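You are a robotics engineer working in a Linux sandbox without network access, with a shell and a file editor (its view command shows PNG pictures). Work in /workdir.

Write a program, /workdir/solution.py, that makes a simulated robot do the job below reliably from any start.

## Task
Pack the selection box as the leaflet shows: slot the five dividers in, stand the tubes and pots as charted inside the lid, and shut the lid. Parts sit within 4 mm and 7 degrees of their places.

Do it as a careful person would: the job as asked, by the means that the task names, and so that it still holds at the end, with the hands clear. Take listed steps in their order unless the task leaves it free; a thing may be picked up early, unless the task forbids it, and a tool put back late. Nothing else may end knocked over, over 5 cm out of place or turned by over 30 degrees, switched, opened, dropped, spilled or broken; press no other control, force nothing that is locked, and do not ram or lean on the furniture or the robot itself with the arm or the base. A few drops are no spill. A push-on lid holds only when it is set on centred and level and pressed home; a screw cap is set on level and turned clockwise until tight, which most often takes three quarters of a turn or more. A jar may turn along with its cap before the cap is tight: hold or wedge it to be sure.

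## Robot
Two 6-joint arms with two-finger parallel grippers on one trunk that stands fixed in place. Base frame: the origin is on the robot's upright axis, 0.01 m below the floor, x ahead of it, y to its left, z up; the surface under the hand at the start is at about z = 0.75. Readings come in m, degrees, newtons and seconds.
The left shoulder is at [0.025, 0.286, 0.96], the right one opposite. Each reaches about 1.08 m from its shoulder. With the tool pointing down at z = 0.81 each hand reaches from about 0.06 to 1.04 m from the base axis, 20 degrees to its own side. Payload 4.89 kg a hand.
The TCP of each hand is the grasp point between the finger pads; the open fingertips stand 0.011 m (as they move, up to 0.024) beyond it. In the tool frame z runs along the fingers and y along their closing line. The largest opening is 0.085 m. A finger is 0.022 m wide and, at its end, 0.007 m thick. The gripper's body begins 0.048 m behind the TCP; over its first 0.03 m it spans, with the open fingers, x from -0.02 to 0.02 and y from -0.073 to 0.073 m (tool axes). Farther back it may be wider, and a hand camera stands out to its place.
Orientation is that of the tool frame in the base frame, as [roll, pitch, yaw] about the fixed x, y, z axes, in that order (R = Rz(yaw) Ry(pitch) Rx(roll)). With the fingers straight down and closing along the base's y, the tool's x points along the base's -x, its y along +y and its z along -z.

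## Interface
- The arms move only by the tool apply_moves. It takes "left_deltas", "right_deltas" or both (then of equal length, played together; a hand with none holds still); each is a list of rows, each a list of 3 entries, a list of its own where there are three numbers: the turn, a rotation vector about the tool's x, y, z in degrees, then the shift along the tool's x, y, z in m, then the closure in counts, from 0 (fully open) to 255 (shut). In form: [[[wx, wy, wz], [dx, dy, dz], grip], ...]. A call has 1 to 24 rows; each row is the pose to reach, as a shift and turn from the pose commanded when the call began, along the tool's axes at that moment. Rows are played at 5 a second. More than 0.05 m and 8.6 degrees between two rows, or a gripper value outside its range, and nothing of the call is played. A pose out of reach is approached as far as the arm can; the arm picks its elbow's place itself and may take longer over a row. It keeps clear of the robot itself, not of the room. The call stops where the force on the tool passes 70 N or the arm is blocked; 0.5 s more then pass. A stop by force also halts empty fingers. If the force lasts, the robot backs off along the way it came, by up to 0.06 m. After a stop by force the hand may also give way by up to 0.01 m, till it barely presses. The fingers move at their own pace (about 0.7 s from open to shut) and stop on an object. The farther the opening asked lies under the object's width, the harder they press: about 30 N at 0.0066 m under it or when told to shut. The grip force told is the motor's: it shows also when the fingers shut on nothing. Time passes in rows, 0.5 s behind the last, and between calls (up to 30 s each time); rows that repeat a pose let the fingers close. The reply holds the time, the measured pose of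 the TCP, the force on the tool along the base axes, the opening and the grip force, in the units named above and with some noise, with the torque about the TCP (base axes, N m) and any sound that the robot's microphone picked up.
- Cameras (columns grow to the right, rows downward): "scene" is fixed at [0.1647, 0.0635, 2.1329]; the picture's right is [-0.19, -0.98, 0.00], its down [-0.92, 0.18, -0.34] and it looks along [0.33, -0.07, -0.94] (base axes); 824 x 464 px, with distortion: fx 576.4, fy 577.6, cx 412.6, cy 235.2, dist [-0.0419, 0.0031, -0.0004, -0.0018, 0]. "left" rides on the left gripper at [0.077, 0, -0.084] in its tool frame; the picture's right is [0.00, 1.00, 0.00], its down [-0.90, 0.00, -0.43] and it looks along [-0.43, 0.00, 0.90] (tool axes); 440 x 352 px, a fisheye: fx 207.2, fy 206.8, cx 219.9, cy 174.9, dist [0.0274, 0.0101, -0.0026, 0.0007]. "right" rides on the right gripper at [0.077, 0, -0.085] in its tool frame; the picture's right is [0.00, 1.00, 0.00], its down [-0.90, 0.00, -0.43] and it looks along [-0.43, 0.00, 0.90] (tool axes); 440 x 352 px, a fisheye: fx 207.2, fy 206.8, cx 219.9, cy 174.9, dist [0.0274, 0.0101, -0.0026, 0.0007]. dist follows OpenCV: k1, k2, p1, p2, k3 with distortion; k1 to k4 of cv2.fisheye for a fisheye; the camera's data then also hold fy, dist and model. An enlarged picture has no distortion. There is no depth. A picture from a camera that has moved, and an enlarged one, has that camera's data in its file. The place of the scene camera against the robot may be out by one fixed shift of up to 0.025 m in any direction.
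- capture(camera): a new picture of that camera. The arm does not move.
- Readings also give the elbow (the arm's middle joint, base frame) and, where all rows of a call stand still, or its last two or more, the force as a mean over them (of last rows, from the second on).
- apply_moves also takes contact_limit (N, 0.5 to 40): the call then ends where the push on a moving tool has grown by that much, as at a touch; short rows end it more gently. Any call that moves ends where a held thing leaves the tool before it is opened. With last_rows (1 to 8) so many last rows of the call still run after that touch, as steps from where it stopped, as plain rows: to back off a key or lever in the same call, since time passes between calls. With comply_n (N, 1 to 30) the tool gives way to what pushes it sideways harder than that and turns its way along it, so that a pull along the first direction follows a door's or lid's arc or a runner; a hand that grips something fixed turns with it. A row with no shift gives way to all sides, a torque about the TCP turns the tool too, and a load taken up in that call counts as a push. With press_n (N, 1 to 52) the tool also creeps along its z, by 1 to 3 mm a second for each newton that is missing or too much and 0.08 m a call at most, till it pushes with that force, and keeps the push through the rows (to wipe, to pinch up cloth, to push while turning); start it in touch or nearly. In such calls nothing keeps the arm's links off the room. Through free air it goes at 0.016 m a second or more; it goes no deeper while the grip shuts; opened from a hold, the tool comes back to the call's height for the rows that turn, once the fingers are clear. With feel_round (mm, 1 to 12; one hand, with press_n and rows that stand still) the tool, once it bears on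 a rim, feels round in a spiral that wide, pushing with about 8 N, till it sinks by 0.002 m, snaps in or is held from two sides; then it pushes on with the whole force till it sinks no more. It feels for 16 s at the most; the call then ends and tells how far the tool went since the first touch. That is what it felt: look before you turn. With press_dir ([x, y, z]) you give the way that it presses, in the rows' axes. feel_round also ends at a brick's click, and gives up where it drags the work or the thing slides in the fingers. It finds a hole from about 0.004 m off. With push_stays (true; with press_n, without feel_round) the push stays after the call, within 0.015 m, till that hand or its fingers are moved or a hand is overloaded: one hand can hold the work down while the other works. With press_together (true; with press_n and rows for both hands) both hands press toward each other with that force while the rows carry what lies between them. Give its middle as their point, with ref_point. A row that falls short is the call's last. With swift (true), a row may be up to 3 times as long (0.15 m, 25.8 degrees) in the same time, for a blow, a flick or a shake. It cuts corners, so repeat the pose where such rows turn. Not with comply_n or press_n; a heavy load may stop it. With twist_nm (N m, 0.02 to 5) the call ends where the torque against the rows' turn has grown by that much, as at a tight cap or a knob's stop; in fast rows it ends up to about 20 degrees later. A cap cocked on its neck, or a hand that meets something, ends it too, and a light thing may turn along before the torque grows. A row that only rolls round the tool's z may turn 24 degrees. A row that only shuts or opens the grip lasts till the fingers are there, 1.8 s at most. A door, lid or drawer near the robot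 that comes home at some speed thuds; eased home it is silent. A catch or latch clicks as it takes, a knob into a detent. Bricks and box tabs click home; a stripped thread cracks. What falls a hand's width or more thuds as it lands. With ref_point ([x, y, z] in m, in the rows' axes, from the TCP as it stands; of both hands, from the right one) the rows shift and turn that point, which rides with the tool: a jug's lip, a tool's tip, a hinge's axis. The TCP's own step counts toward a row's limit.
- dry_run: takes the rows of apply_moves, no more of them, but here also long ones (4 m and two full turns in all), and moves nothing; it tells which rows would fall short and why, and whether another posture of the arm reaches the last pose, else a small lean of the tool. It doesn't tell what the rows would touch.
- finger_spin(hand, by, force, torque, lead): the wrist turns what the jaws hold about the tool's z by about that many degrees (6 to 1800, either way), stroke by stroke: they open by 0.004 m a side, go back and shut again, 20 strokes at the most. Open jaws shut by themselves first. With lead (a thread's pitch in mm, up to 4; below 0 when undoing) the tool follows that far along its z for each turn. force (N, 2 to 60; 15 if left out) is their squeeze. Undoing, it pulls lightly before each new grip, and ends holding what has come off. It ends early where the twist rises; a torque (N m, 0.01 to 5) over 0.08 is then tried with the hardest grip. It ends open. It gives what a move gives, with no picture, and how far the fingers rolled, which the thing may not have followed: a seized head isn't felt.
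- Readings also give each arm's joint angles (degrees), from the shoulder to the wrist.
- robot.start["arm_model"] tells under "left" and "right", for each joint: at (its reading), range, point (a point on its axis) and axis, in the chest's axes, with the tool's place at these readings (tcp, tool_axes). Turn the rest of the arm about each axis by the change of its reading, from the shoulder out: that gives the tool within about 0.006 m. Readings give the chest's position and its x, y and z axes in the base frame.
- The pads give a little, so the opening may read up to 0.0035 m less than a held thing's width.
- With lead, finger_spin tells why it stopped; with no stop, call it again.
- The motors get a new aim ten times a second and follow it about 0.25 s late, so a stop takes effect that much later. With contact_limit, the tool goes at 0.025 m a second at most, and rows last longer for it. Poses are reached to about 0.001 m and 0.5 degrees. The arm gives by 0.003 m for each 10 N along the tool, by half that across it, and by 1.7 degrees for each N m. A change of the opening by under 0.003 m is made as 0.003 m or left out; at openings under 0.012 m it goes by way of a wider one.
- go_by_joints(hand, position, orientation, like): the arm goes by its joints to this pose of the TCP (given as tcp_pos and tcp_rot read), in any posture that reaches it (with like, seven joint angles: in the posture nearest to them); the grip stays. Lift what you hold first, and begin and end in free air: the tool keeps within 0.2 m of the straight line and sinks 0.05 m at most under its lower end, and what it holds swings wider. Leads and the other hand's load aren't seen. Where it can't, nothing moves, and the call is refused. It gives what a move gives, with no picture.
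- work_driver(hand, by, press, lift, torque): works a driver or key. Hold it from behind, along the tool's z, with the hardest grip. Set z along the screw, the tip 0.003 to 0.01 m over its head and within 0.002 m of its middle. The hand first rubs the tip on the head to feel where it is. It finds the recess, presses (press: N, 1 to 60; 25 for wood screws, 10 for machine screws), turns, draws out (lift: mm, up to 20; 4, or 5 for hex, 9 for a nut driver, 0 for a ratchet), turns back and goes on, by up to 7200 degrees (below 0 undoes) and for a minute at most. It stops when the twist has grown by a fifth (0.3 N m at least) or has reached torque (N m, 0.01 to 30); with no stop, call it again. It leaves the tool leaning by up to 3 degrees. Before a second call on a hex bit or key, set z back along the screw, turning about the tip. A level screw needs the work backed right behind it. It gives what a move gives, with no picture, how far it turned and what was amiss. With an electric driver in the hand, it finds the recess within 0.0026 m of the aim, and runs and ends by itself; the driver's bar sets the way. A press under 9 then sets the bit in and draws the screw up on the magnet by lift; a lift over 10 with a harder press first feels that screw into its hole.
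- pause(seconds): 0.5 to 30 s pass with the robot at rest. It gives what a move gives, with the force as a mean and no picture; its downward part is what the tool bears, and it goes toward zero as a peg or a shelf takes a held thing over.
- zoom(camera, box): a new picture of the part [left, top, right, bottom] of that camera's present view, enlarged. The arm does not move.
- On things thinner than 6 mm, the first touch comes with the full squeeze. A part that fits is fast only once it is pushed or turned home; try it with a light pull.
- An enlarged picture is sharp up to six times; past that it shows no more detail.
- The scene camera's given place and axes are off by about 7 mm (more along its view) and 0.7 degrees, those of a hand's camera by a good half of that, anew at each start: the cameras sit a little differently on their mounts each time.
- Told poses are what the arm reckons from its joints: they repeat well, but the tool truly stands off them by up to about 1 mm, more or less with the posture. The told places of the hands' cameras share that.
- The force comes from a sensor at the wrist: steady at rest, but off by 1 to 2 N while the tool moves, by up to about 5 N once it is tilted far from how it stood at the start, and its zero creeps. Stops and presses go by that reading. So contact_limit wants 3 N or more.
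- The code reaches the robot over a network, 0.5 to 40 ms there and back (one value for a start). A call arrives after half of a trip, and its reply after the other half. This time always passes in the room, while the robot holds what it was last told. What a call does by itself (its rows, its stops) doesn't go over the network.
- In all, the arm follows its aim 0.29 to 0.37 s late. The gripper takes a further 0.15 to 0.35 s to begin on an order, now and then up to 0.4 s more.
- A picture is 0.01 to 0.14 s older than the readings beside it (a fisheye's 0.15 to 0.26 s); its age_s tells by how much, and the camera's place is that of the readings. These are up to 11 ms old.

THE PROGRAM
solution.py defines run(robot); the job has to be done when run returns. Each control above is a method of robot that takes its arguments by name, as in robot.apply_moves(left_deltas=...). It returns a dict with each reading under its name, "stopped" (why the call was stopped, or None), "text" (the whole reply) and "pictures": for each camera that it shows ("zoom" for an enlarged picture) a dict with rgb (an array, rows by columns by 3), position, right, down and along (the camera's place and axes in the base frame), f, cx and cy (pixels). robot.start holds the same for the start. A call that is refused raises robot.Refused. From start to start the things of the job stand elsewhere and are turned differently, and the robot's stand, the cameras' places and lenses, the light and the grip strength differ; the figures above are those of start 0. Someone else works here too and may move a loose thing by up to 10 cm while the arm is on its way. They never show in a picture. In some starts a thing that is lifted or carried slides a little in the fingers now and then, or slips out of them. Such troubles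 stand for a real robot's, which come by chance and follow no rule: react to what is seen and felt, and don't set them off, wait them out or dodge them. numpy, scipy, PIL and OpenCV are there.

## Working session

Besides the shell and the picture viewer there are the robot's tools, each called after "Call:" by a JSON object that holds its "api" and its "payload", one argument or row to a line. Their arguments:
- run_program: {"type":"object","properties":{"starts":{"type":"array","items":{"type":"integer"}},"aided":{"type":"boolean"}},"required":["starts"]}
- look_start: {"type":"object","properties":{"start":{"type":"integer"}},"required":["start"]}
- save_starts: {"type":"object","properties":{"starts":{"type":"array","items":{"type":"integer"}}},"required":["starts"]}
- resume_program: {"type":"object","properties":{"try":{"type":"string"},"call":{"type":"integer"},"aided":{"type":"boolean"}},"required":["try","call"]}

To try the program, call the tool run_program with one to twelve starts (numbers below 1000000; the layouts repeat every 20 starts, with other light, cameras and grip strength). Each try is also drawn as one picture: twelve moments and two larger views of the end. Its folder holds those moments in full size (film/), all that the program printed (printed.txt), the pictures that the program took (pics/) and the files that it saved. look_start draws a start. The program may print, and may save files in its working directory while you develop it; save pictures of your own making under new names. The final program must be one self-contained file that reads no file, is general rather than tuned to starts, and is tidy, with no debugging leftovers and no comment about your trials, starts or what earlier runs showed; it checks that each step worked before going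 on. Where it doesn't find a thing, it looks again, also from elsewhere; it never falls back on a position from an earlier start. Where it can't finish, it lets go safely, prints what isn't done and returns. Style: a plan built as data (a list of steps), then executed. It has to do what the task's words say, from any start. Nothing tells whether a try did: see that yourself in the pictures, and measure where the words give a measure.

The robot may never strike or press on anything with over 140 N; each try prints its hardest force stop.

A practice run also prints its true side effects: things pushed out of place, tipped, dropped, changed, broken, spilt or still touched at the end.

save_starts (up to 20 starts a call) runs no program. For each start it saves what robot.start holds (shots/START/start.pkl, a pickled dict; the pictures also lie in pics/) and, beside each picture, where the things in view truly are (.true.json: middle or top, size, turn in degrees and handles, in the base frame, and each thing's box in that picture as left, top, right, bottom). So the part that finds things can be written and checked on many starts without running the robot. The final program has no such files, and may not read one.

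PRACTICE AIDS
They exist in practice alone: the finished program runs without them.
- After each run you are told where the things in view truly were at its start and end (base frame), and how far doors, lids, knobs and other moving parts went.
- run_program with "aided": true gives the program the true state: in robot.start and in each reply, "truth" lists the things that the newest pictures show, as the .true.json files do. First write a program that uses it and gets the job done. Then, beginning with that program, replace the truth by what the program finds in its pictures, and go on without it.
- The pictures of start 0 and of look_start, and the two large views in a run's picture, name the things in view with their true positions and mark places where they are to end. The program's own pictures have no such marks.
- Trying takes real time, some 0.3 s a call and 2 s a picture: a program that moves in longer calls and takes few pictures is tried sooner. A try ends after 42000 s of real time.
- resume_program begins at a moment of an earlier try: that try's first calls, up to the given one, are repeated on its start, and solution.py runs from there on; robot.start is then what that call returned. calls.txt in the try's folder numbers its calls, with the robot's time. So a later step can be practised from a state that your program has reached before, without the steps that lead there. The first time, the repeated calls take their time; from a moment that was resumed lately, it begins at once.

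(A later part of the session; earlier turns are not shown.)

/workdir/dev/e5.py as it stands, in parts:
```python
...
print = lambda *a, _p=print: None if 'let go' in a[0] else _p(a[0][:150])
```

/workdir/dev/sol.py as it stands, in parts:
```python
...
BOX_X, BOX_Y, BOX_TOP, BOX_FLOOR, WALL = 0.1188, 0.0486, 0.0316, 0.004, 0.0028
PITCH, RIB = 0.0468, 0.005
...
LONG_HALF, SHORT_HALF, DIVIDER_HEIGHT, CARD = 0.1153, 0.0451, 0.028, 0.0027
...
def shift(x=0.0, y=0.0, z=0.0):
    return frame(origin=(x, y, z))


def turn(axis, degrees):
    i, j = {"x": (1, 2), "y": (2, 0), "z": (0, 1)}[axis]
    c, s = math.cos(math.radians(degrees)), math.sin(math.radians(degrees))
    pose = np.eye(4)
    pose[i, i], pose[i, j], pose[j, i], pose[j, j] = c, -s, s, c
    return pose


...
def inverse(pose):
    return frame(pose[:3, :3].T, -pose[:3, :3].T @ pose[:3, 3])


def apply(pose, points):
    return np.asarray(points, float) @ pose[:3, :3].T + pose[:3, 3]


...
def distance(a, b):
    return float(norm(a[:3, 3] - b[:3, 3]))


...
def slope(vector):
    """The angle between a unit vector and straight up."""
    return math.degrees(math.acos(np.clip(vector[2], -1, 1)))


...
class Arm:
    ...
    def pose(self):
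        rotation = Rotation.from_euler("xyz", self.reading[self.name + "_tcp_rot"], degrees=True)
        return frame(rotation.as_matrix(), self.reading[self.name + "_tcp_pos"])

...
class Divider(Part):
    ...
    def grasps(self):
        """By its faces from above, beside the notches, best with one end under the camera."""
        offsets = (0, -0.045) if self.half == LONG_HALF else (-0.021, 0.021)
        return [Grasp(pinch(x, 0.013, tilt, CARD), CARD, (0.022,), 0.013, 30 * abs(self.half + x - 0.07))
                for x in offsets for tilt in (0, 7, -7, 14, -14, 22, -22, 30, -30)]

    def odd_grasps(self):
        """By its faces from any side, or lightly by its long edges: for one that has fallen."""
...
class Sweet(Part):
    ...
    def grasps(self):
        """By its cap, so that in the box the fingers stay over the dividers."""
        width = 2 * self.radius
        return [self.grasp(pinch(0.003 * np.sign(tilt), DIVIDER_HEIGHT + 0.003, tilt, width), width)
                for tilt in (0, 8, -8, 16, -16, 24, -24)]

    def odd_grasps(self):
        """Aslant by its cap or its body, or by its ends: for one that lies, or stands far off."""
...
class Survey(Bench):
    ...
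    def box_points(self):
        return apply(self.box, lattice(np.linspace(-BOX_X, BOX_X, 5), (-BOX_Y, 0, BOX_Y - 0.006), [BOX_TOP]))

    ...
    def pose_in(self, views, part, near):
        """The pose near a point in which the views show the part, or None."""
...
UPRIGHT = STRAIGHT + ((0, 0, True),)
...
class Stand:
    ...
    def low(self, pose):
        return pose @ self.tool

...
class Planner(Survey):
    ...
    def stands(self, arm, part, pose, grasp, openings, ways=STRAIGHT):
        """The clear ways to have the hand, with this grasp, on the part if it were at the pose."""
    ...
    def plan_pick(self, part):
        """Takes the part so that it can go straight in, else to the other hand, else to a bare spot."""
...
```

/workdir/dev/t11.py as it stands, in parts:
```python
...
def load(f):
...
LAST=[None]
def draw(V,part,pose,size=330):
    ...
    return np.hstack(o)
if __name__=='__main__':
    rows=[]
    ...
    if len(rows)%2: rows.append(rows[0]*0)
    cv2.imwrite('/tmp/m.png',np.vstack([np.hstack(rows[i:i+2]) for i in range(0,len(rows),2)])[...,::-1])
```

Call:
{"api": "run_program", "payload": {
  "starts": [1,2,3,6,7,8],
  "aided": true
}}

```text
start 1: the program ran to its end; ended at 942 s after 516 calls; force stops 0; side effects: none; picture: runs/016_start1/film.png
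truly, at the start (base frame, m): selection box middle [0.779, -0.068, 0.765], turned -94.0 degrees; long divider middle [0.821, 0.214, 0.771], turned -84.0 degrees; short divider middle [0.723, 0.266, 0.771], turned 6.0 degrees; short divider middle [0.727, 0.226, 0.771], turned 6.0 degrees; short divider middle [0.731, 0.185, 0.771], turned 6.0 degrees; short divider middle [0.735, 0.144, 0.771], turned 6.0 degrees; green straw tube middle [0.845, -0.368, 0.771], turned -123.0 degrees; purple straw tube middle [0.649, -0.255, 0.771], turned 81.0 degrees; red straw tube middle [0.844, -0.258, 0.771], turned -89.0 degrees; orange straw tube middle [0.608, -0.327, 0.771], turned -92.0 degrees; yellow straw tube middle [0.924, -0.097, 0.771], turned 116.0 degrees; red sherbet pot middle [0.953, -0.163, 0.77], turned -124.0 degrees; orange sherbet pot middle [0.895, 0.095, 0.77], turned -71.0 degrees; yellow sherbet pot middle [0.992, -0.305, 0.77], turned -71.0 degrees; purple sherbet pot middle [0.653, -0.004, 0.77], turned -83.0 degrees; divider holder middle [0.759, 0.208, 0.757], turned -84.0 degrees
truly, at the end (base frame, m): selection box middle [0.781, -0.068, 0.765], turned -94.0 degrees; long divider middle [0.782, -0.068, 0.767], turned -94.0 degrees; short divider middle [0.787, 0.002, 0.767], turned -4.0 degrees; short divider middle [0.783, -0.045, 0.767], turned -4.0 degrees; short divider middle [0.78, -0.091, 0.767], turned -4.0 degrees; short divider middle [0.776, -0.138, 0.767], turned 176.0 degrees; green straw tube middle [0.811, 0.024, 0.775], turned -114.0 degrees; purple straw tube middle [0.808, -0.024, 0.775], turned 65.0 degrees; red straw tube middle [0.807, -0.065, 0.775], turned 156.0 degrees; orange straw tube middle [0.608, -0.327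, 0.771], turned -92.0 degrees; yellow straw tube middle [0.924, -0.097, 0.771], turned 116.0 degrees; red sherbet pot middle [0.953, -0.163, 0.77], turned -124.0 degrees; orange sherbet pot middle [0.895, 0.095, 0.77], turned -71.0 degrees; yellow sherbet pot middle [0.992, -0.305, 0.77], turned -71.0 degrees; purple sherbet pot middle [0.653, -0.004, 0.77], turned -83.0 degrees
truly, parts that move: selection box lid turns from 0 (shut) to 112 (open) degrees: 112 at the start, 112 to 113.5 on the way, 113.5 at the end
slot in short divider 4: the fingers missed the short divider
fill cell 3 of the back row: not to be seen: red tube
fill cell 3 of the back row: not to be seen: red tube
fill cell 3 of the back row: not to be seen: red tube
Not done: fill cell 3 of the back row; fill cell 4 of the back row; fill cell 5 of the back row; fill cell 1 of the front row; fill cell 2 of the fron

start 2: the program ran to its end; ended at 641 s after 356 calls; force stops 0; side effects: none; picture: runs/016_start2/film.png
truly, at the start (base frame, m): selection box middle [0.653, 0.06, 0.761], turned -79.0 degrees; long divider middle [0.547, 0.343, 0.767], turned -53.0 degrees; short divider middle [0.436, 0.336, 0.767], turned 37.0 degrees; short divider middle [0.461, 0.304, 0.767], turned 37.0 degrees; short divider middle [0.486, 0.271, 0.767], turned 37.0 degrees; short divider middle [0.511, 0.239, 0.767], turned 37.0 degrees; green straw tube middle [0.51, -0.242, 0.767], turned -156.0 degrees; purple straw tube middle [0.767, -0.154, 0.767], turned 12.0 degrees; red straw tube middle [0.685, -0.105, 0.767], turned 90.0 degrees; orange straw tube middle [0.644, -0.212, 0.767], turned 16.0 degrees; yellow straw tube middle [0.723, -0.258, 0.767], turned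 -147.0 degrees; red sherbet pot middle [0.546, -0.176, 0.766], turned -127.0 degrees; yellow sherbet pot middle [0.897, -0.176, 0.766], turned 119.0 degrees; green sherbet pot middle [0.796, -0.21, 0.766], turned 39.0 degrees; purple sherbet pot middle [0.943, -0.229, 0.766], turned -27.0 degrees; selection box lid middle [0.735, 0.076, 0.814], turned to 113.4 degrees (shut 0.0, open 112.0)
truly, at the end (base frame, m): selection box middle [0.626, 0.071, 0.761], turned -88.0 degrees; long divider middle [0.625, 0.071, 0.763], turned -88.0 degrees; short divider middle [0.623, 0.141, 0.763], turned 2.0 degrees; short divider middle [0.624, 0.094, 0.763], turned 2.0 degrees; short divider middle [0.626, 0.047, 0.763], turned 2.0 degrees; short divider middle [0.628, 0.0, 0.763], turned 2.0 degrees; green straw tube middle [0.645, 0.166, 0.771], turned -169.0 degrees; purple straw tube middle [0.648, 0.119, 0.771], turned 14.0 degrees; red straw tube middle [0.648, 0.074, 0.771], turned 75.0 degrees; orange straw tube middle [0.642, 0.016, 0.771], turned 7.0 degrees; yellow straw tube middle [0.652, -0.022, 0.771], turned -159.0 degrees; red sherbet pot middle [0.599, 0.165, 0.77], turned -141.0 degrees; orange sherbet pot middle [0.64, 0.045, 0.791], turned -99.0 degrees; yellow sherbet pot middle [0.897, -0.176, 0.766], turned 119.0 degrees; green sherbet pot middle [0.796, -0.21, 0.766], turned 39.0 degrees; purple sherbet pot middle [0.943, -0.229, 0.766], turned -27.0 degrees
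truly, parts that move: selection box lid turns from 0 (shut) to 112 (open) degrees: 113.4 at the start, 113.4 to 118.7 on the way, 118.7 at the end
fill cell 2 of the front row: no hand can get at the orange pot
fill cell 2 of the front row: no hand can get at the orange pot
fill cell 2 of the front row: no hand can get at the orange pot
Not done: fill cell 2 of the front row; fill cell 3 of the front row; fill cell 4 of the front row; fill cell 5 of the front row; check the packing; s

start 3: the program ran to its end; ended at 1002 s after 565 calls; force stops 0; side effects: none; picture: runs/016_start3/film.png
truly, at the start (base frame, m): selection box middle [0.627, -0.108, 0.757], turned 3.0 degrees; long divider middle [0.664, 0.139, 0.763], turned -64.0 degrees; short divider middle [0.554, 0.153, 0.763], turned 26.0 degrees; short divider middle [0.572, 0.117, 0.763], turned 26.0 degrees; short divider middle [0.591, 0.08, 0.763], turned 26.0 degrees; short divider middle [0.609, 0.043, 0.763], turned 26.0 degrees; green straw tube middle [0.57, -0.193, 0.763], turned -89.0 degrees; purple straw tube middle [0.764, 0.091, 0.763], turned 180.0 degrees; red straw tube middle [0.834, -0.294, 0.763], turned -168.0 degrees; orange straw tube middle [0.788, -0.206, 0.763], turned -19.0 degrees; yellow straw tube middle [0.887, -0.048, 0.763], turned -90.0 degrees; red sherbet pot middle [0.649, -0.367, 0.763], turned 158.0 degrees; orange sherbet pot middle [0.68, -0.224, 0.763], turned -35.0 degrees; yellow sherbet pot middle [0.587, -0.311, 0.763], turned 95.0 degrees; green sherbet pot middle [0.794, -0.397, 0.763], turned 162.0 degrees; purple sherbet pot middle [0.855, -0.173, 0.763], turned -115.0 degrees
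truly, at the end (base frame, m): selection box middle [0.635, -0.104, 0.757], turned 4.0 degrees; long divider middle [0.636, -0.104, 0.759], turned 4.0 degrees; short divider middle [0.565, -0.108, 0.759], turned 94.0 degrees; short divider middle [0.612, -0.105, 0.759], turned 94.0 degrees; short divider middle [0.659, -0.102, 0.759], turned 94.0 degrees; short divider middle [0.706, -0.1, 0.759], turned -86.0 degrees; green straw tube middle [0.543, -0.084, 0.767], turned -75.0 degrees; purple straw tube middle [0.587, -0.082, 0.767], turned -166.0 degrees; red straw tube middle [0.634, -0.079, 0.767], turned -111.0 degrees; orange straw tube middle [0.681, -0.077, 0.767], turned -16.0 degrees; red sherbet pot middle [0.544, -0.133, 0.767], turned 162.0 degrees; orange sherbet pot middle [0.591, -0.13, 0.767], turned -32.0 degrees; yellow sherbet pot middle [0.637, -0.126, 0.767], turned 99.0 degrees; green sherbet pot middle [0.683, -0.124, 0.767], turned 166.0 degrees; purple sherbet pot middle [0.73, -0.121, 0.767], turned -112.0 degrees
The box is packed and shut.

start 6: the program ran to its end; ended at 177 s after 87 calls; force stops 0; side effects: none; picture: runs/016_start6/film.png
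truly, at the start (base frame, m): selection box middle [0.622, 0.041, 0.762], turned 95.0 degrees; long divider middle [0.709, 0.317, 0.768], turned -88.0 degrees; short divider middle [0.615, 0.375, 0.768], turned 2.0 degrees; short divider middle [0.616, 0.334, 0.768], turned 2.0 degrees; short divider middle [0.618, 0.293, 0.768], turned 2.0 degrees; short divider middle [0.619, 0.252, 0.768], turned 2.0 degrees; green straw tube middle [0.759, 0.082, 0.768], turned 18.0 degrees; purple straw tube middle [0.664, -0.223, 0.768], turned -103.0 degrees; red straw tube middle [0.84, 0.027, 0.768], turned 32.0 degrees; orange straw tube middle [0.73, -0.294, 0.768], turned -142.0 degrees; yellow straw tube middle [0.663, -0.298, 0.768], turned 111.0 degrees; red sherbet pot middle [0.832, -0.27, 0.768], turned -103.0 degrees; orange sherbet pot middle [0.556, -0.22, 0.768], turned 64.0 degrees; yellow sherbet pot middle [0.725, -0.078, 0.768], turned -14.0 degrees; green sherbet pot middle [0.771, -0.137, 0.768], turned -117.0 degrees; purple sherbet pot middle [0.462, -0.046, 0.768], turned -176.0 degrees
truly, at the end (base frame, m): selection box middle [0.622, 0.041, 0.762], turned 95.0 degrees; long divider middle [0.636, 0.042, 0.762], turned -85.0 degrees; short divider middle [0.615, 0.375, 0.768], turned 2.0 degrees; short divider middle [0.616, 0.334, 0.768], turned 2.0 degrees; short divider middle [0.618, 0.293, 0.768], turned 2.0 degrees; short divider middle [0.619, 0.252, 0.768], turned 2.0 degrees; green straw tube middle [0.759, 0.082, 0.768], turned 18.0 degrees; purple straw tube middle [0.664, -0.223, 0.768], turned -103.0 degrees; red straw tube middle [0.84, 0.027, 0.768], turned 32.0 degrees; orange straw tube middle [0.73, -0.294, 0.768], turned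 -142.0 degrees; yellow straw tube middle [0.663, -0.298, 0.768], turned 111.0 degrees; red sherbet pot middle [0.832, -0.27, 0.768], turned -103.0 degrees; orange sherbet pot middle [0.556, -0.22, 0.768], turned 64.0 degrees; yellow sherbet pot middle [0.725, -0.078, 0.768], turned -14.0 degrees; green sherbet pot middle [0.771, -0.137, 0.768], turned -117.0 degrees; purple sherbet pot middle [0.462, -0.046, 0.768], turned -176.0 degrees
slot in the long divider: no hand can get at the long divider
slot in the long divider: no hand can get at the long divider
slot in the long divider: no hand can get at the long divider
Not done: slot in the long divider; slot in short divider 1; slot in short divider 2; slot in short divider 3; slot in short divider 4; fill cell 1 of

start 7: the program ran to its end; ended at 495 s after 251 calls; force stops 0; side effects: none; picture: runs/016_start7/film.png
truly, at the start (base frame, m): selection box middle [0.741, 0.078, 0.754], turned -76.0 degrees; long divider middle [0.734, 0.396, 0.76], turned -48.0 degrees; short divider middle [0.625, 0.38, 0.76], turned 42.0 degrees; short divider middle [0.653, 0.349, 0.76], turned 42.0 degrees; short divider middle [0.68, 0.319, 0.76], turned 42.0 degrees; short divider middle [0.708, 0.289, 0.76], turned 42.0 degrees; green straw tube middle [0.739, -0.255, 0.76], turned -80.0 degrees; purple straw tube middle [0.968, 0.051, 0.76], turned -138.0 degrees; red straw tube middle [0.812, -0.184, 0.76], turned -161.0 degrees; orange straw tube middle [0.718, -0.102, 0.76], turned 133.0 degrees; yellow straw tube middle [0.916, -0.039, 0.76], turned 127.0 degrees; red sherbet pot middle [0.66, -0.097, 0.76], turned -88.0 degrees; orange sherbet pot middle [0.871, 0.057, 0.76],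 turned 27.0 degrees; yellow sherbet pot middle [1.016, -0.083, 0.76], turned -92.0 degrees; green sherbet pot middle [0.636, 0.072, 0.76], turned 79.0 degrees; purple sherbet pot middle [0.856, -0.133, 0.76], turned 79.0 degrees
truly, at the end (base frame, m): selection box middle [0.742, 0.078, 0.754], turned -77.0 degrees; long divider middle [0.742, 0.077, 0.756], turned -77.0 degrees; short divider middle [0.61, 0.407, 0.744], turned 42.0 degrees; short divider middle [0.725, 0.146, 0.756], turned 13.0 degrees; short divider middle [0.736, 0.1, 0.756], turned 14.0 degrees; short divider middle [0.747, 0.054, 0.756], turned 14.0 degrees; green straw tube middle [0.739, -0.255, 0.76], turned -80.0 degrees; purple straw tube middle [0.968, 0.051, 0.76], turned -138.0 degrees; red straw tube middle [0.812, -0.184, 0.76], turned -161.0 degrees; orange straw tube middle [0.718, -0.102, 0.76], turned 133.0 degrees; yellow straw tube middle [0.916, -0.039, 0.76], turned 127.0 degrees; red sherbet pot middle [0.66, -0.097, 0.76], turned -88.0 degrees; yellow sherbet pot middle [1.016, -0.083, 0.76], turned -92.0 degrees; green sherbet pot middle [0.636, 0.072, 0.76], turned 79.0 degrees; purple sherbet pot middle [0.856, -0.133, 0.76], turned 79.0 degrees; teal t-shirt middle [0.542, 0.755, 0.741], its own corners (two of the hem, then the upper outer ends) [[0.338, 0.512, 0.74], [0.244, 0.865, 0.741], [0.595, 1.053, 0.741], [0.736, 0.522, 0.741]], the middle of its top edge [0.759, 0.813, 0.74], 100% lying open
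slot in short divider 4: no hand can get at the short divider
slot in short divider 4: no hand can get at the short divider
slot in short divider 4: no hand can get at the short divider
slot in short divider 4: no hand can get at the short divider
Not done: slot in short divider 4; fill cell 1 of the back row; fill cell 2 of the back row; fill cell 3 of the back row; fill cell 4 of the back row;

start 8: the program ran to its end; ended at 464 s after 232 calls; force stops 0; side effects: none; picture: runs/016_start8/film.png
truly, at the start (base frame, m): selection box middle [0.715, 0.085, 0.749], turned 53.0 degrees; long divider middle [0.896, 0.349, 0.755], turned -104.0 degrees; short divider middle [0.821, 0.431, 0.755], turned -14.0 degrees; short divider middle [0.812, 0.391, 0.755], turned -14.0 degrees; short divider middle [0.802, 0.351, 0.755], turned -14.0 degrees; short divider middle [0.793, 0.311, 0.755], turned -14.0 degrees; green straw tube middle [0.697, -0.139, 0.755], turned -140.0 degrees; purple straw tube middle [0.978, -0.187, 0.755], turned 177.0 degrees; red straw tube middle [0.977, -0.239, 0.755], turned 177.0 degrees; orange straw tube middle [0.755, -0.159, 0.755], turned 20.0 degrees; yellow straw tube middle [0.783, -0.214, 0.755], turned -104.0 degrees; red sherbet pot middle [0.589, -0.1, 0.754], turned -173.0 degrees; orange sherbet pot middle [0.602, -0.243, 0.754], turned -124.0 degrees; yellow sherbet pot middle [0.859, -0.154, 0.754], turned 170.0 degrees; green sherbet pot middle [0.89, -0.09, 0.754], turned -33.0 degrees; purple sherbet pot middle [0.865, -0.007, 0.754], turned -105.0 degrees
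truly, at the end (base frame, m): selection box middle [0.715, 0.085, 0.749], turned 53.0 degrees; long divider middle [0.715, 0.085, 0.751], turned -127.0 degrees; short divider middle [0.719, 0.129, 0.768], turned -27.0 degrees; short divider middle [0.698, 0.082, 0.759], turned 16.0 degrees; short divider middle [0.672, 0.029, 0.751], turned -37.0 degrees; short divider middle [0.726, 0.119, 0.769], turned 15.0 degrees; green straw tube middle [0.697, -0.139, 0.755], turned -140.0 degrees; purple straw tube middle [0.978, -0.187, 0.755], turned 177.0 degrees; red straw tube middle [0.977, -0.239, 0.755], turned 177.0 degrees; orange straw tube middle [0.755, -0.159, 0.755], turned 20.0 degrees; yellow straw tube middle [0.783, -0.214, 0.755], turned -104.0 degrees; red sherbet pot middle [0.589, -0.1, 0.754], turned -173.0 degrees; orange sherbet pot middle [0.602, -0.243, 0.754], turned -124.0 degrees; yellow sherbet pot middle [0.859, -0.154, 0.754], turned 170.0 degrees; green sherbet pot middle [0.89, -0.09, 0.754], turned -33.0 degrees; purple sherbet pot middle [0.865, -0.007, 0.754], turned -105.0 degrees
slot in short divider 2: no hand can get at the short divider
slot in short divider 2: no hand can get at the short divider
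slot in short divider 2: no hand can get at the short divider
Not done: slot in short divider 2; slot in short divider 3; slot in short divider 4; fill cell 1 of the back row; fill cell 2 of the back row; fill ce
```

```bash
cd /workdir && python3 dev/ev.py runs/016_start{1,2,6,7,8} | cut -c1-110 | uniq | grep -v -E "let go|cpu"
```

```text
== runs/016_start1
  167 DROP short divider 0.2294 [ 0.7834 -0.0627  0.8598]
  181 LOCATE short divider 1236 89.3 TRUE [-0.9 -0.6 -0.4] tilt 90
  189 FAIL slot in short divider 4 the fingers missed the short divider
  201 LOCATE short divider 1207 98.78 TRUE [-0.5 -0.1  0.1] tilt 90
  208 HANDOVER left [ 0.64   -0.19    0.8292] [0.0239 0.     0.0376]
  247 DROP green tube 0.4994 [ 0.8176 -0.0308  0.899 ]
  277 DROP purple tube 0.8576 [ 0.6536 -0.2477  0.8534]
  291 LOCATE purple tube 813.7 89.98 TRUE [ 1.1 -1.8  0.2] tilt 89
  299 ASIDE purple tube [ 0.64   -0.11    0.7492] 0 46.08
  302 in_hand purple tube [-3.1387  0.1341  0.0737] 3.31 0.9623 281 was [-1.7  0.  -0.2] tilt 1 TRUE [ 0.2 -0.
  335 DROP red tube 0.3367 [ 0.8203 -0.1413  0.9488]
  349 LOCATE red tube 141.9 171.9 TRUE [ 0.9 -2.9 -1.5] tilt 180
  376 LOCATE red tube 41.77 90.59 TRUE [ 319.8 -103.3  422.4] tilt 180
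  402 FAIL fill cell 3 of the back row not to be seen: red tube
  419 LOCATE red tube 76.94 175.6 TRUE [0.3 2.3 0.5] tilt 180
  457 FAIL fill cell 3 of the back row not to be seen: red tube
  477 LOCATE red tube 120.5 179 TRUE [-0.4  0.8  0.4] tilt 180
  515 FAIL fill cell 3 of the back row not to be seen: red tube
== runs/016_start2
  112 DROP short divider 0.5488 [0.6271 0.1351 0.8553]
  126 LOCATE short divider 609.5 178.8 TRUE [-1.   1.3  0.6] tilt 0
  159 in_hand short divider [ 0.3473  0.6068 -0.212 ] 0.34 0.9423 98 was [ 0.2 -0.1 -5. ] tilt 7 TRUE [-0.1 -0
  162 seat [ 0.2322  0.1896 17.6879] 0.0026
  163 seat [ 0.1322 -0.1104 16.2879] 0.0026
  179 DROP short divider 0.7314 [0.5237 0.2607 0.8402]
  193 LOCATE short divider 773.8 1.231 TRUE [-0.1  0.1 -0.9] tilt 1
  335 selection box shifted [-27.  11.   0.] in apply_moves limit
  341 DROP orange pot 0.8477 [0.6687 0.0402 1.0178]
  355 LOCATE orange pot 680.9 80.99 TRUE [-0.1  1.8  0.6] tilt 85
  355 FAIL fill cell 2 of the front row no hand can get at the orange pot
== runs/016_start6
  72 DROP long divider 0.09865 [0.6193 0.0857 0.8581]
  86 LOCATE long divider 1961 136.4 TRUE [-3.5 -0.2  1. ] tilt 138
  86 FAIL slot in the long divider no hand can get at the long divider
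== runs/016_start7
  82 LOCATE orange pot 529.8 64.87 TRUE [ 156.6  105.9 -321.7] tilt 0
  93 LOCATE orange pot 692.3 33.54 TRUE [-150.4  315.6  -64.3] tilt 0
  149 DROP short divider 0.749 [0.6405 0.4037 0.8327]
  164 LOCATE short divider 1375 114 TRUE [0.1 0.1 1. ] tilt 110
  172 DROP short divider 0.4471 [0.717  0.23   0.8467]
  186 LOCATE short divider 534.1 0.3759 TRUE [-0.5  0.8 -0.2] tilt 1
  249 FAIL slot in short divider 4 no hand can get at the short divider
== runs/016_start8
  94 DROP short divider 0.4974 [0.7378 0.1369 0.9347]
  108 LOCATE short divider 1005 91.72 TRUE [-2.2  0.1 -1.1] tilt 91
  115 DROP short divider 0.3413 [0.7231 0.0954 0.8834]
  130 LOCATE short divider 990.6 115.2 TRUE [-1.2  0.  -0.3] tilt 66
  158 DROP short divider 0.05989 [0.7371 0.0977 0.8841]
  172 LOCATE short divider 224.1 67.2 TRUE [ -4.9 -16.1   3.7] tilt 92
  183 LOCATE short divider 100.2 105 TRUE [24.9  7.5 -9.6] tilt 91
  196 LOCATE short divider 238.7 55.7 TRUE [4.6 5.9 5.6] tilt 91
  209 LOCATE short divider 236.4 99.74 TRUE [ 9.5  0.4 -8.7] tilt 91
  221 LOCATE short divider 155.7 140.4 TRUE [-31.2   4.   -9.3] tilt 91
  230 LOCATE short divider 112.8 79.01 TRUE [ 23.5 -29.9   5.8] tilt 66
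  230 FAIL slot in short divider 2 no hand can get at the short divider
```

```bash
cd /workdir && cat > dev/t12.py <<'EOF'
from t11 import *
import time,collections
def scene(f):
    p,V,part,D=load(f); d=sol.dbg; sol.dbg=lambda *a:None
    c='/tmp/pose_%s'%f.replace('/','_')
    if not os.path.exists(c): pose=p.pose_in(V,part,D['near']); pickle.dump(LAST[0] if pose is None else pose,open(c,'wb'))
    part.pose=pickle.load(open(c,'rb')); sol.dbg=d
    p.landmarks=np.array([x.pose[:2,3] for x in p.parts if x.pose is not None]+list(p.box_points()[:,:2])+[(.55,-.25),(.85,-.25)])
    if isinstance(part,Divider):
        part.place=shift(z=BOX_FLOOR) if part.half==LONG_HALF else shift(1.5*PITCH,0,BOX_FLOOR)@turn('z',90)
        if distance(part.pose,p.holder)<.13 and part.half!=LONG_HALF:
            for k,d in enumerate([d for d in p.dividers[1:] if d is not part]): d.pose=p.box@shift((k-1.5)*PITCH,0,BOX_FLOOR)@turn('z',90)
    else: part.place=shift(0,-PITCH/2,BOX_FLOOR)
    return p,V,part
if __name__=='__main__':
    rows=[]
    for f in sys.argv[1:]:
        p,V,part=scene(f); rows.append(draw(V,part,part.pose,250)); n=collections.Counter()
        for g in part.grasps()+part.odd_grasps():
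            for a in p.arms: n[a.name[0],round(g.width,4)]+=len(p.stands(a,part,part.pose,g,g.openings,UPRIGHT))
        t=time.time()
        try: a,g,st=p.plan_pick(part); r=(a.name,g.width,g.cost,st.cost,slope(-st.low(part.pose)[:3,2]))
        except Trouble as e: r=e
        print(f,apply(inverse(p.box),(part.pose@part.middle)[:3,3]).round(3),{k:v for k,v in n.items() if v},r,'%.0fs'%(time.time()-t))
    if len(rows)%2: rows.append(rows[0]*0)
    cv2.imwrite('/tmp/m.png',np.vstack([np.hstack(rows[i:i+2]) for i in range(0,len(rows),2)])[...,::-1])
EOF
echo runs/016_start1/locate{181,349}.pkl runs/016_start2/locate355.pkl runs/016_start6/locate86.pkl runs/016_start7/locate164.pkl runs/016_start8/locate{108,130}.pkl > /tmp/hard; python3 dev/t12.py $(cat /tmp/hard); awk -F'[][]' '$2>=181 && $2<=208' runs/016_start1/log.txt | grep -v "cand" | cut -c1-140; grep -A1 "LOCATE orange" runs/016_start7/log.txt
```

```text
runs/016_start1/locate181.pkl [-0.006 -0.006  0.034] {('l', np.float64(0.028)): 60, ('r', np.float64(0.028)): 74, ('l', np.float64(0.0272)): 15, ('r', np.float64(0.0272)): 14} ('right', np.float64(0.028), 0.5, np.float64(1.153896779175709), 4.144549607042681) 1s
runs/016_start1/locate349.pkl [-0.007  0.025  0.023] {} no hand can get at the red tube 5s
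runs/016_start2/locate355.pkl [0.026 0.014 0.044] {} no hand can get at the orange pot 11s
runs/016_start6/locate86.pkl [-0.004 -0.014  0.015] {} no hand can get at the long divider 6s
runs/016_start7/locate164.pkl [-0.349 -0.052  0.006] {} no hand can get at the short divider 6s
runs/016_start8/locate108.pkl [0.037 0.023 0.035] {} no hand can get at the short divider 10s
runs/016_start8/locate130.pkl [-0.012  0.011  0.027] {('r', 0.0027): 2, ('l', np.float64(0.0272)): 4, ('r', np.float64(0.0272)): 4} ('right', 0.0027, 0.0, np.float64(7.133895450140432), 57.18632438897073) 5s
[181] LOCATE short divider 1236 89.3 TRUE [-0.9 -0.6 -0.4] tilt 90
[181] confirm 0.6833 328
[181] PLAN short divider left 1.153 tilt 4.128 w 0.028 -0.0301 -3.791 0.042 [ 0. -0.  0.]
[184] refit short divider [0.2167 0.4482] 0.6813 109 TRUE [-0.5  1.5 -0.2] tilt 90
[187] gripped False 0.002002 0.0244 1.8
[189] FAIL slot in short divider 4 the fingers missed the short divider
[192] patches short divider [[ 0.7453  0.1174]
[201] LOCATE short divider 1207 98.78 TRUE [-0.5 -0.1  0.1] tilt 90
[201] confirm 0.6998 324
[201] PLAN short divider left 0.8932 tilt 1.127 w 0.028 -0.0301 -3.881 0.042 [ 0. -0.  0.]
[204] refit short divider [ 0.2416 -0.1757] 0.8125 130 TRUE [-0.4  0.6 -0.5] tilt 90
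[207] gripped False 0.001212 0.0283 18.2
[208] HANDOVER left [ 0.64   -0.19    0.8292] [0.0239 0.     0.0376]
[82] LOCATE orange pot 529.8 64.87 TRUE [ 156.6  105.9 -321.7] tilt 0
[82] confirm 0.05763 17
--
[93] LOCATE orange pot 692.3 33.54 TRUE [-150.4  315.6  -64.3] tilt 0
[93] confirm 0.08929 25
```

View /tmp/m.png

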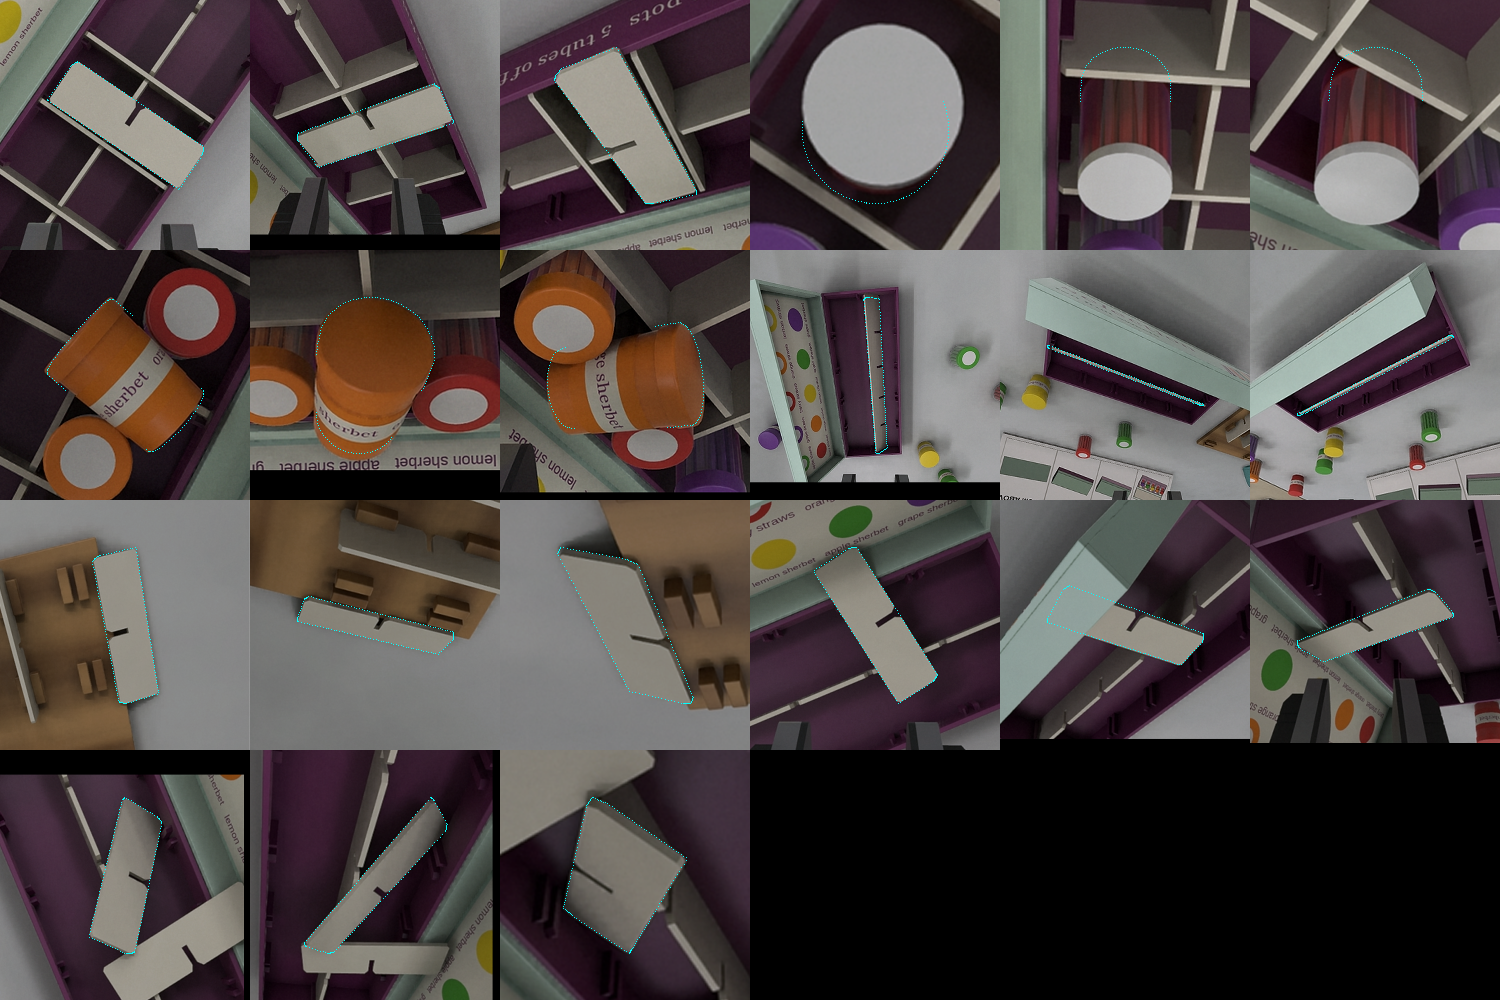

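```bash
cd /workdir && python3 - <<'EOF'
import pickle,glob,numpy as np
n=0
for d in sorted(glob.glob('runs/01*')):
    L=pickle.load(open(d+'/rec.pkl','rb')); log=open(d+'/log.txt').read().split('\n'); n+=sum('gripped' in l for l in log)
    for i,(nm,k,r) in enumerate(L):
        if 'left the tool' in (r.get('stopped') or ''):
            a='left' if 'left_deltas' in k else 'right'
            g=max(int(l[1:l.index(']')]) for l in log if 'gripped' in l and int(l[1:l.index(']')])<=i)
            p0=np.array(L[g][2][a+'_tcp_pos']); p=np.array(r[a+'_tcp_pos'])
            f=[l for l in log if l.startswith('[%d] FAIL'%i)]
            print(d[5:],i-g,((p-p0)*1e3).round(),'%.1fs'%(r['time']-L[g][2]['time']),f[0][-45:] if f else '')
print(n,len(glob.glob('runs/01*')))
EOF
```

```text
012_start115 2 [-61. 199.  76.] 4.5s row the yellow pot slipped out of the fingers
012_start119 1 [-1.  0. 49.] 1.9s  the short divider slipped out of the fingers
012_start119 2 [   0. -245.   66.] 4.8s  the short divider slipped out of the fingers
013_start111 2 [-135.   80.  165.] 4.6s ow the yellow tube slipped out of the fingers
013_start119 2 [-40. 189. 166.] 4.9s row the green tube slipped out of the fingers
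014_start118 2 [-32.  -5.  83.] 3.5s ow the orange tube slipped out of the fingers
015_start9 1 [-0.  0. 48.] 1.6s r the long divider slipped out of the fingers
015_start9 1 [ 0.  0. 50.] 1.9s ow the orange tube slipped out of the fingers
569 42
```

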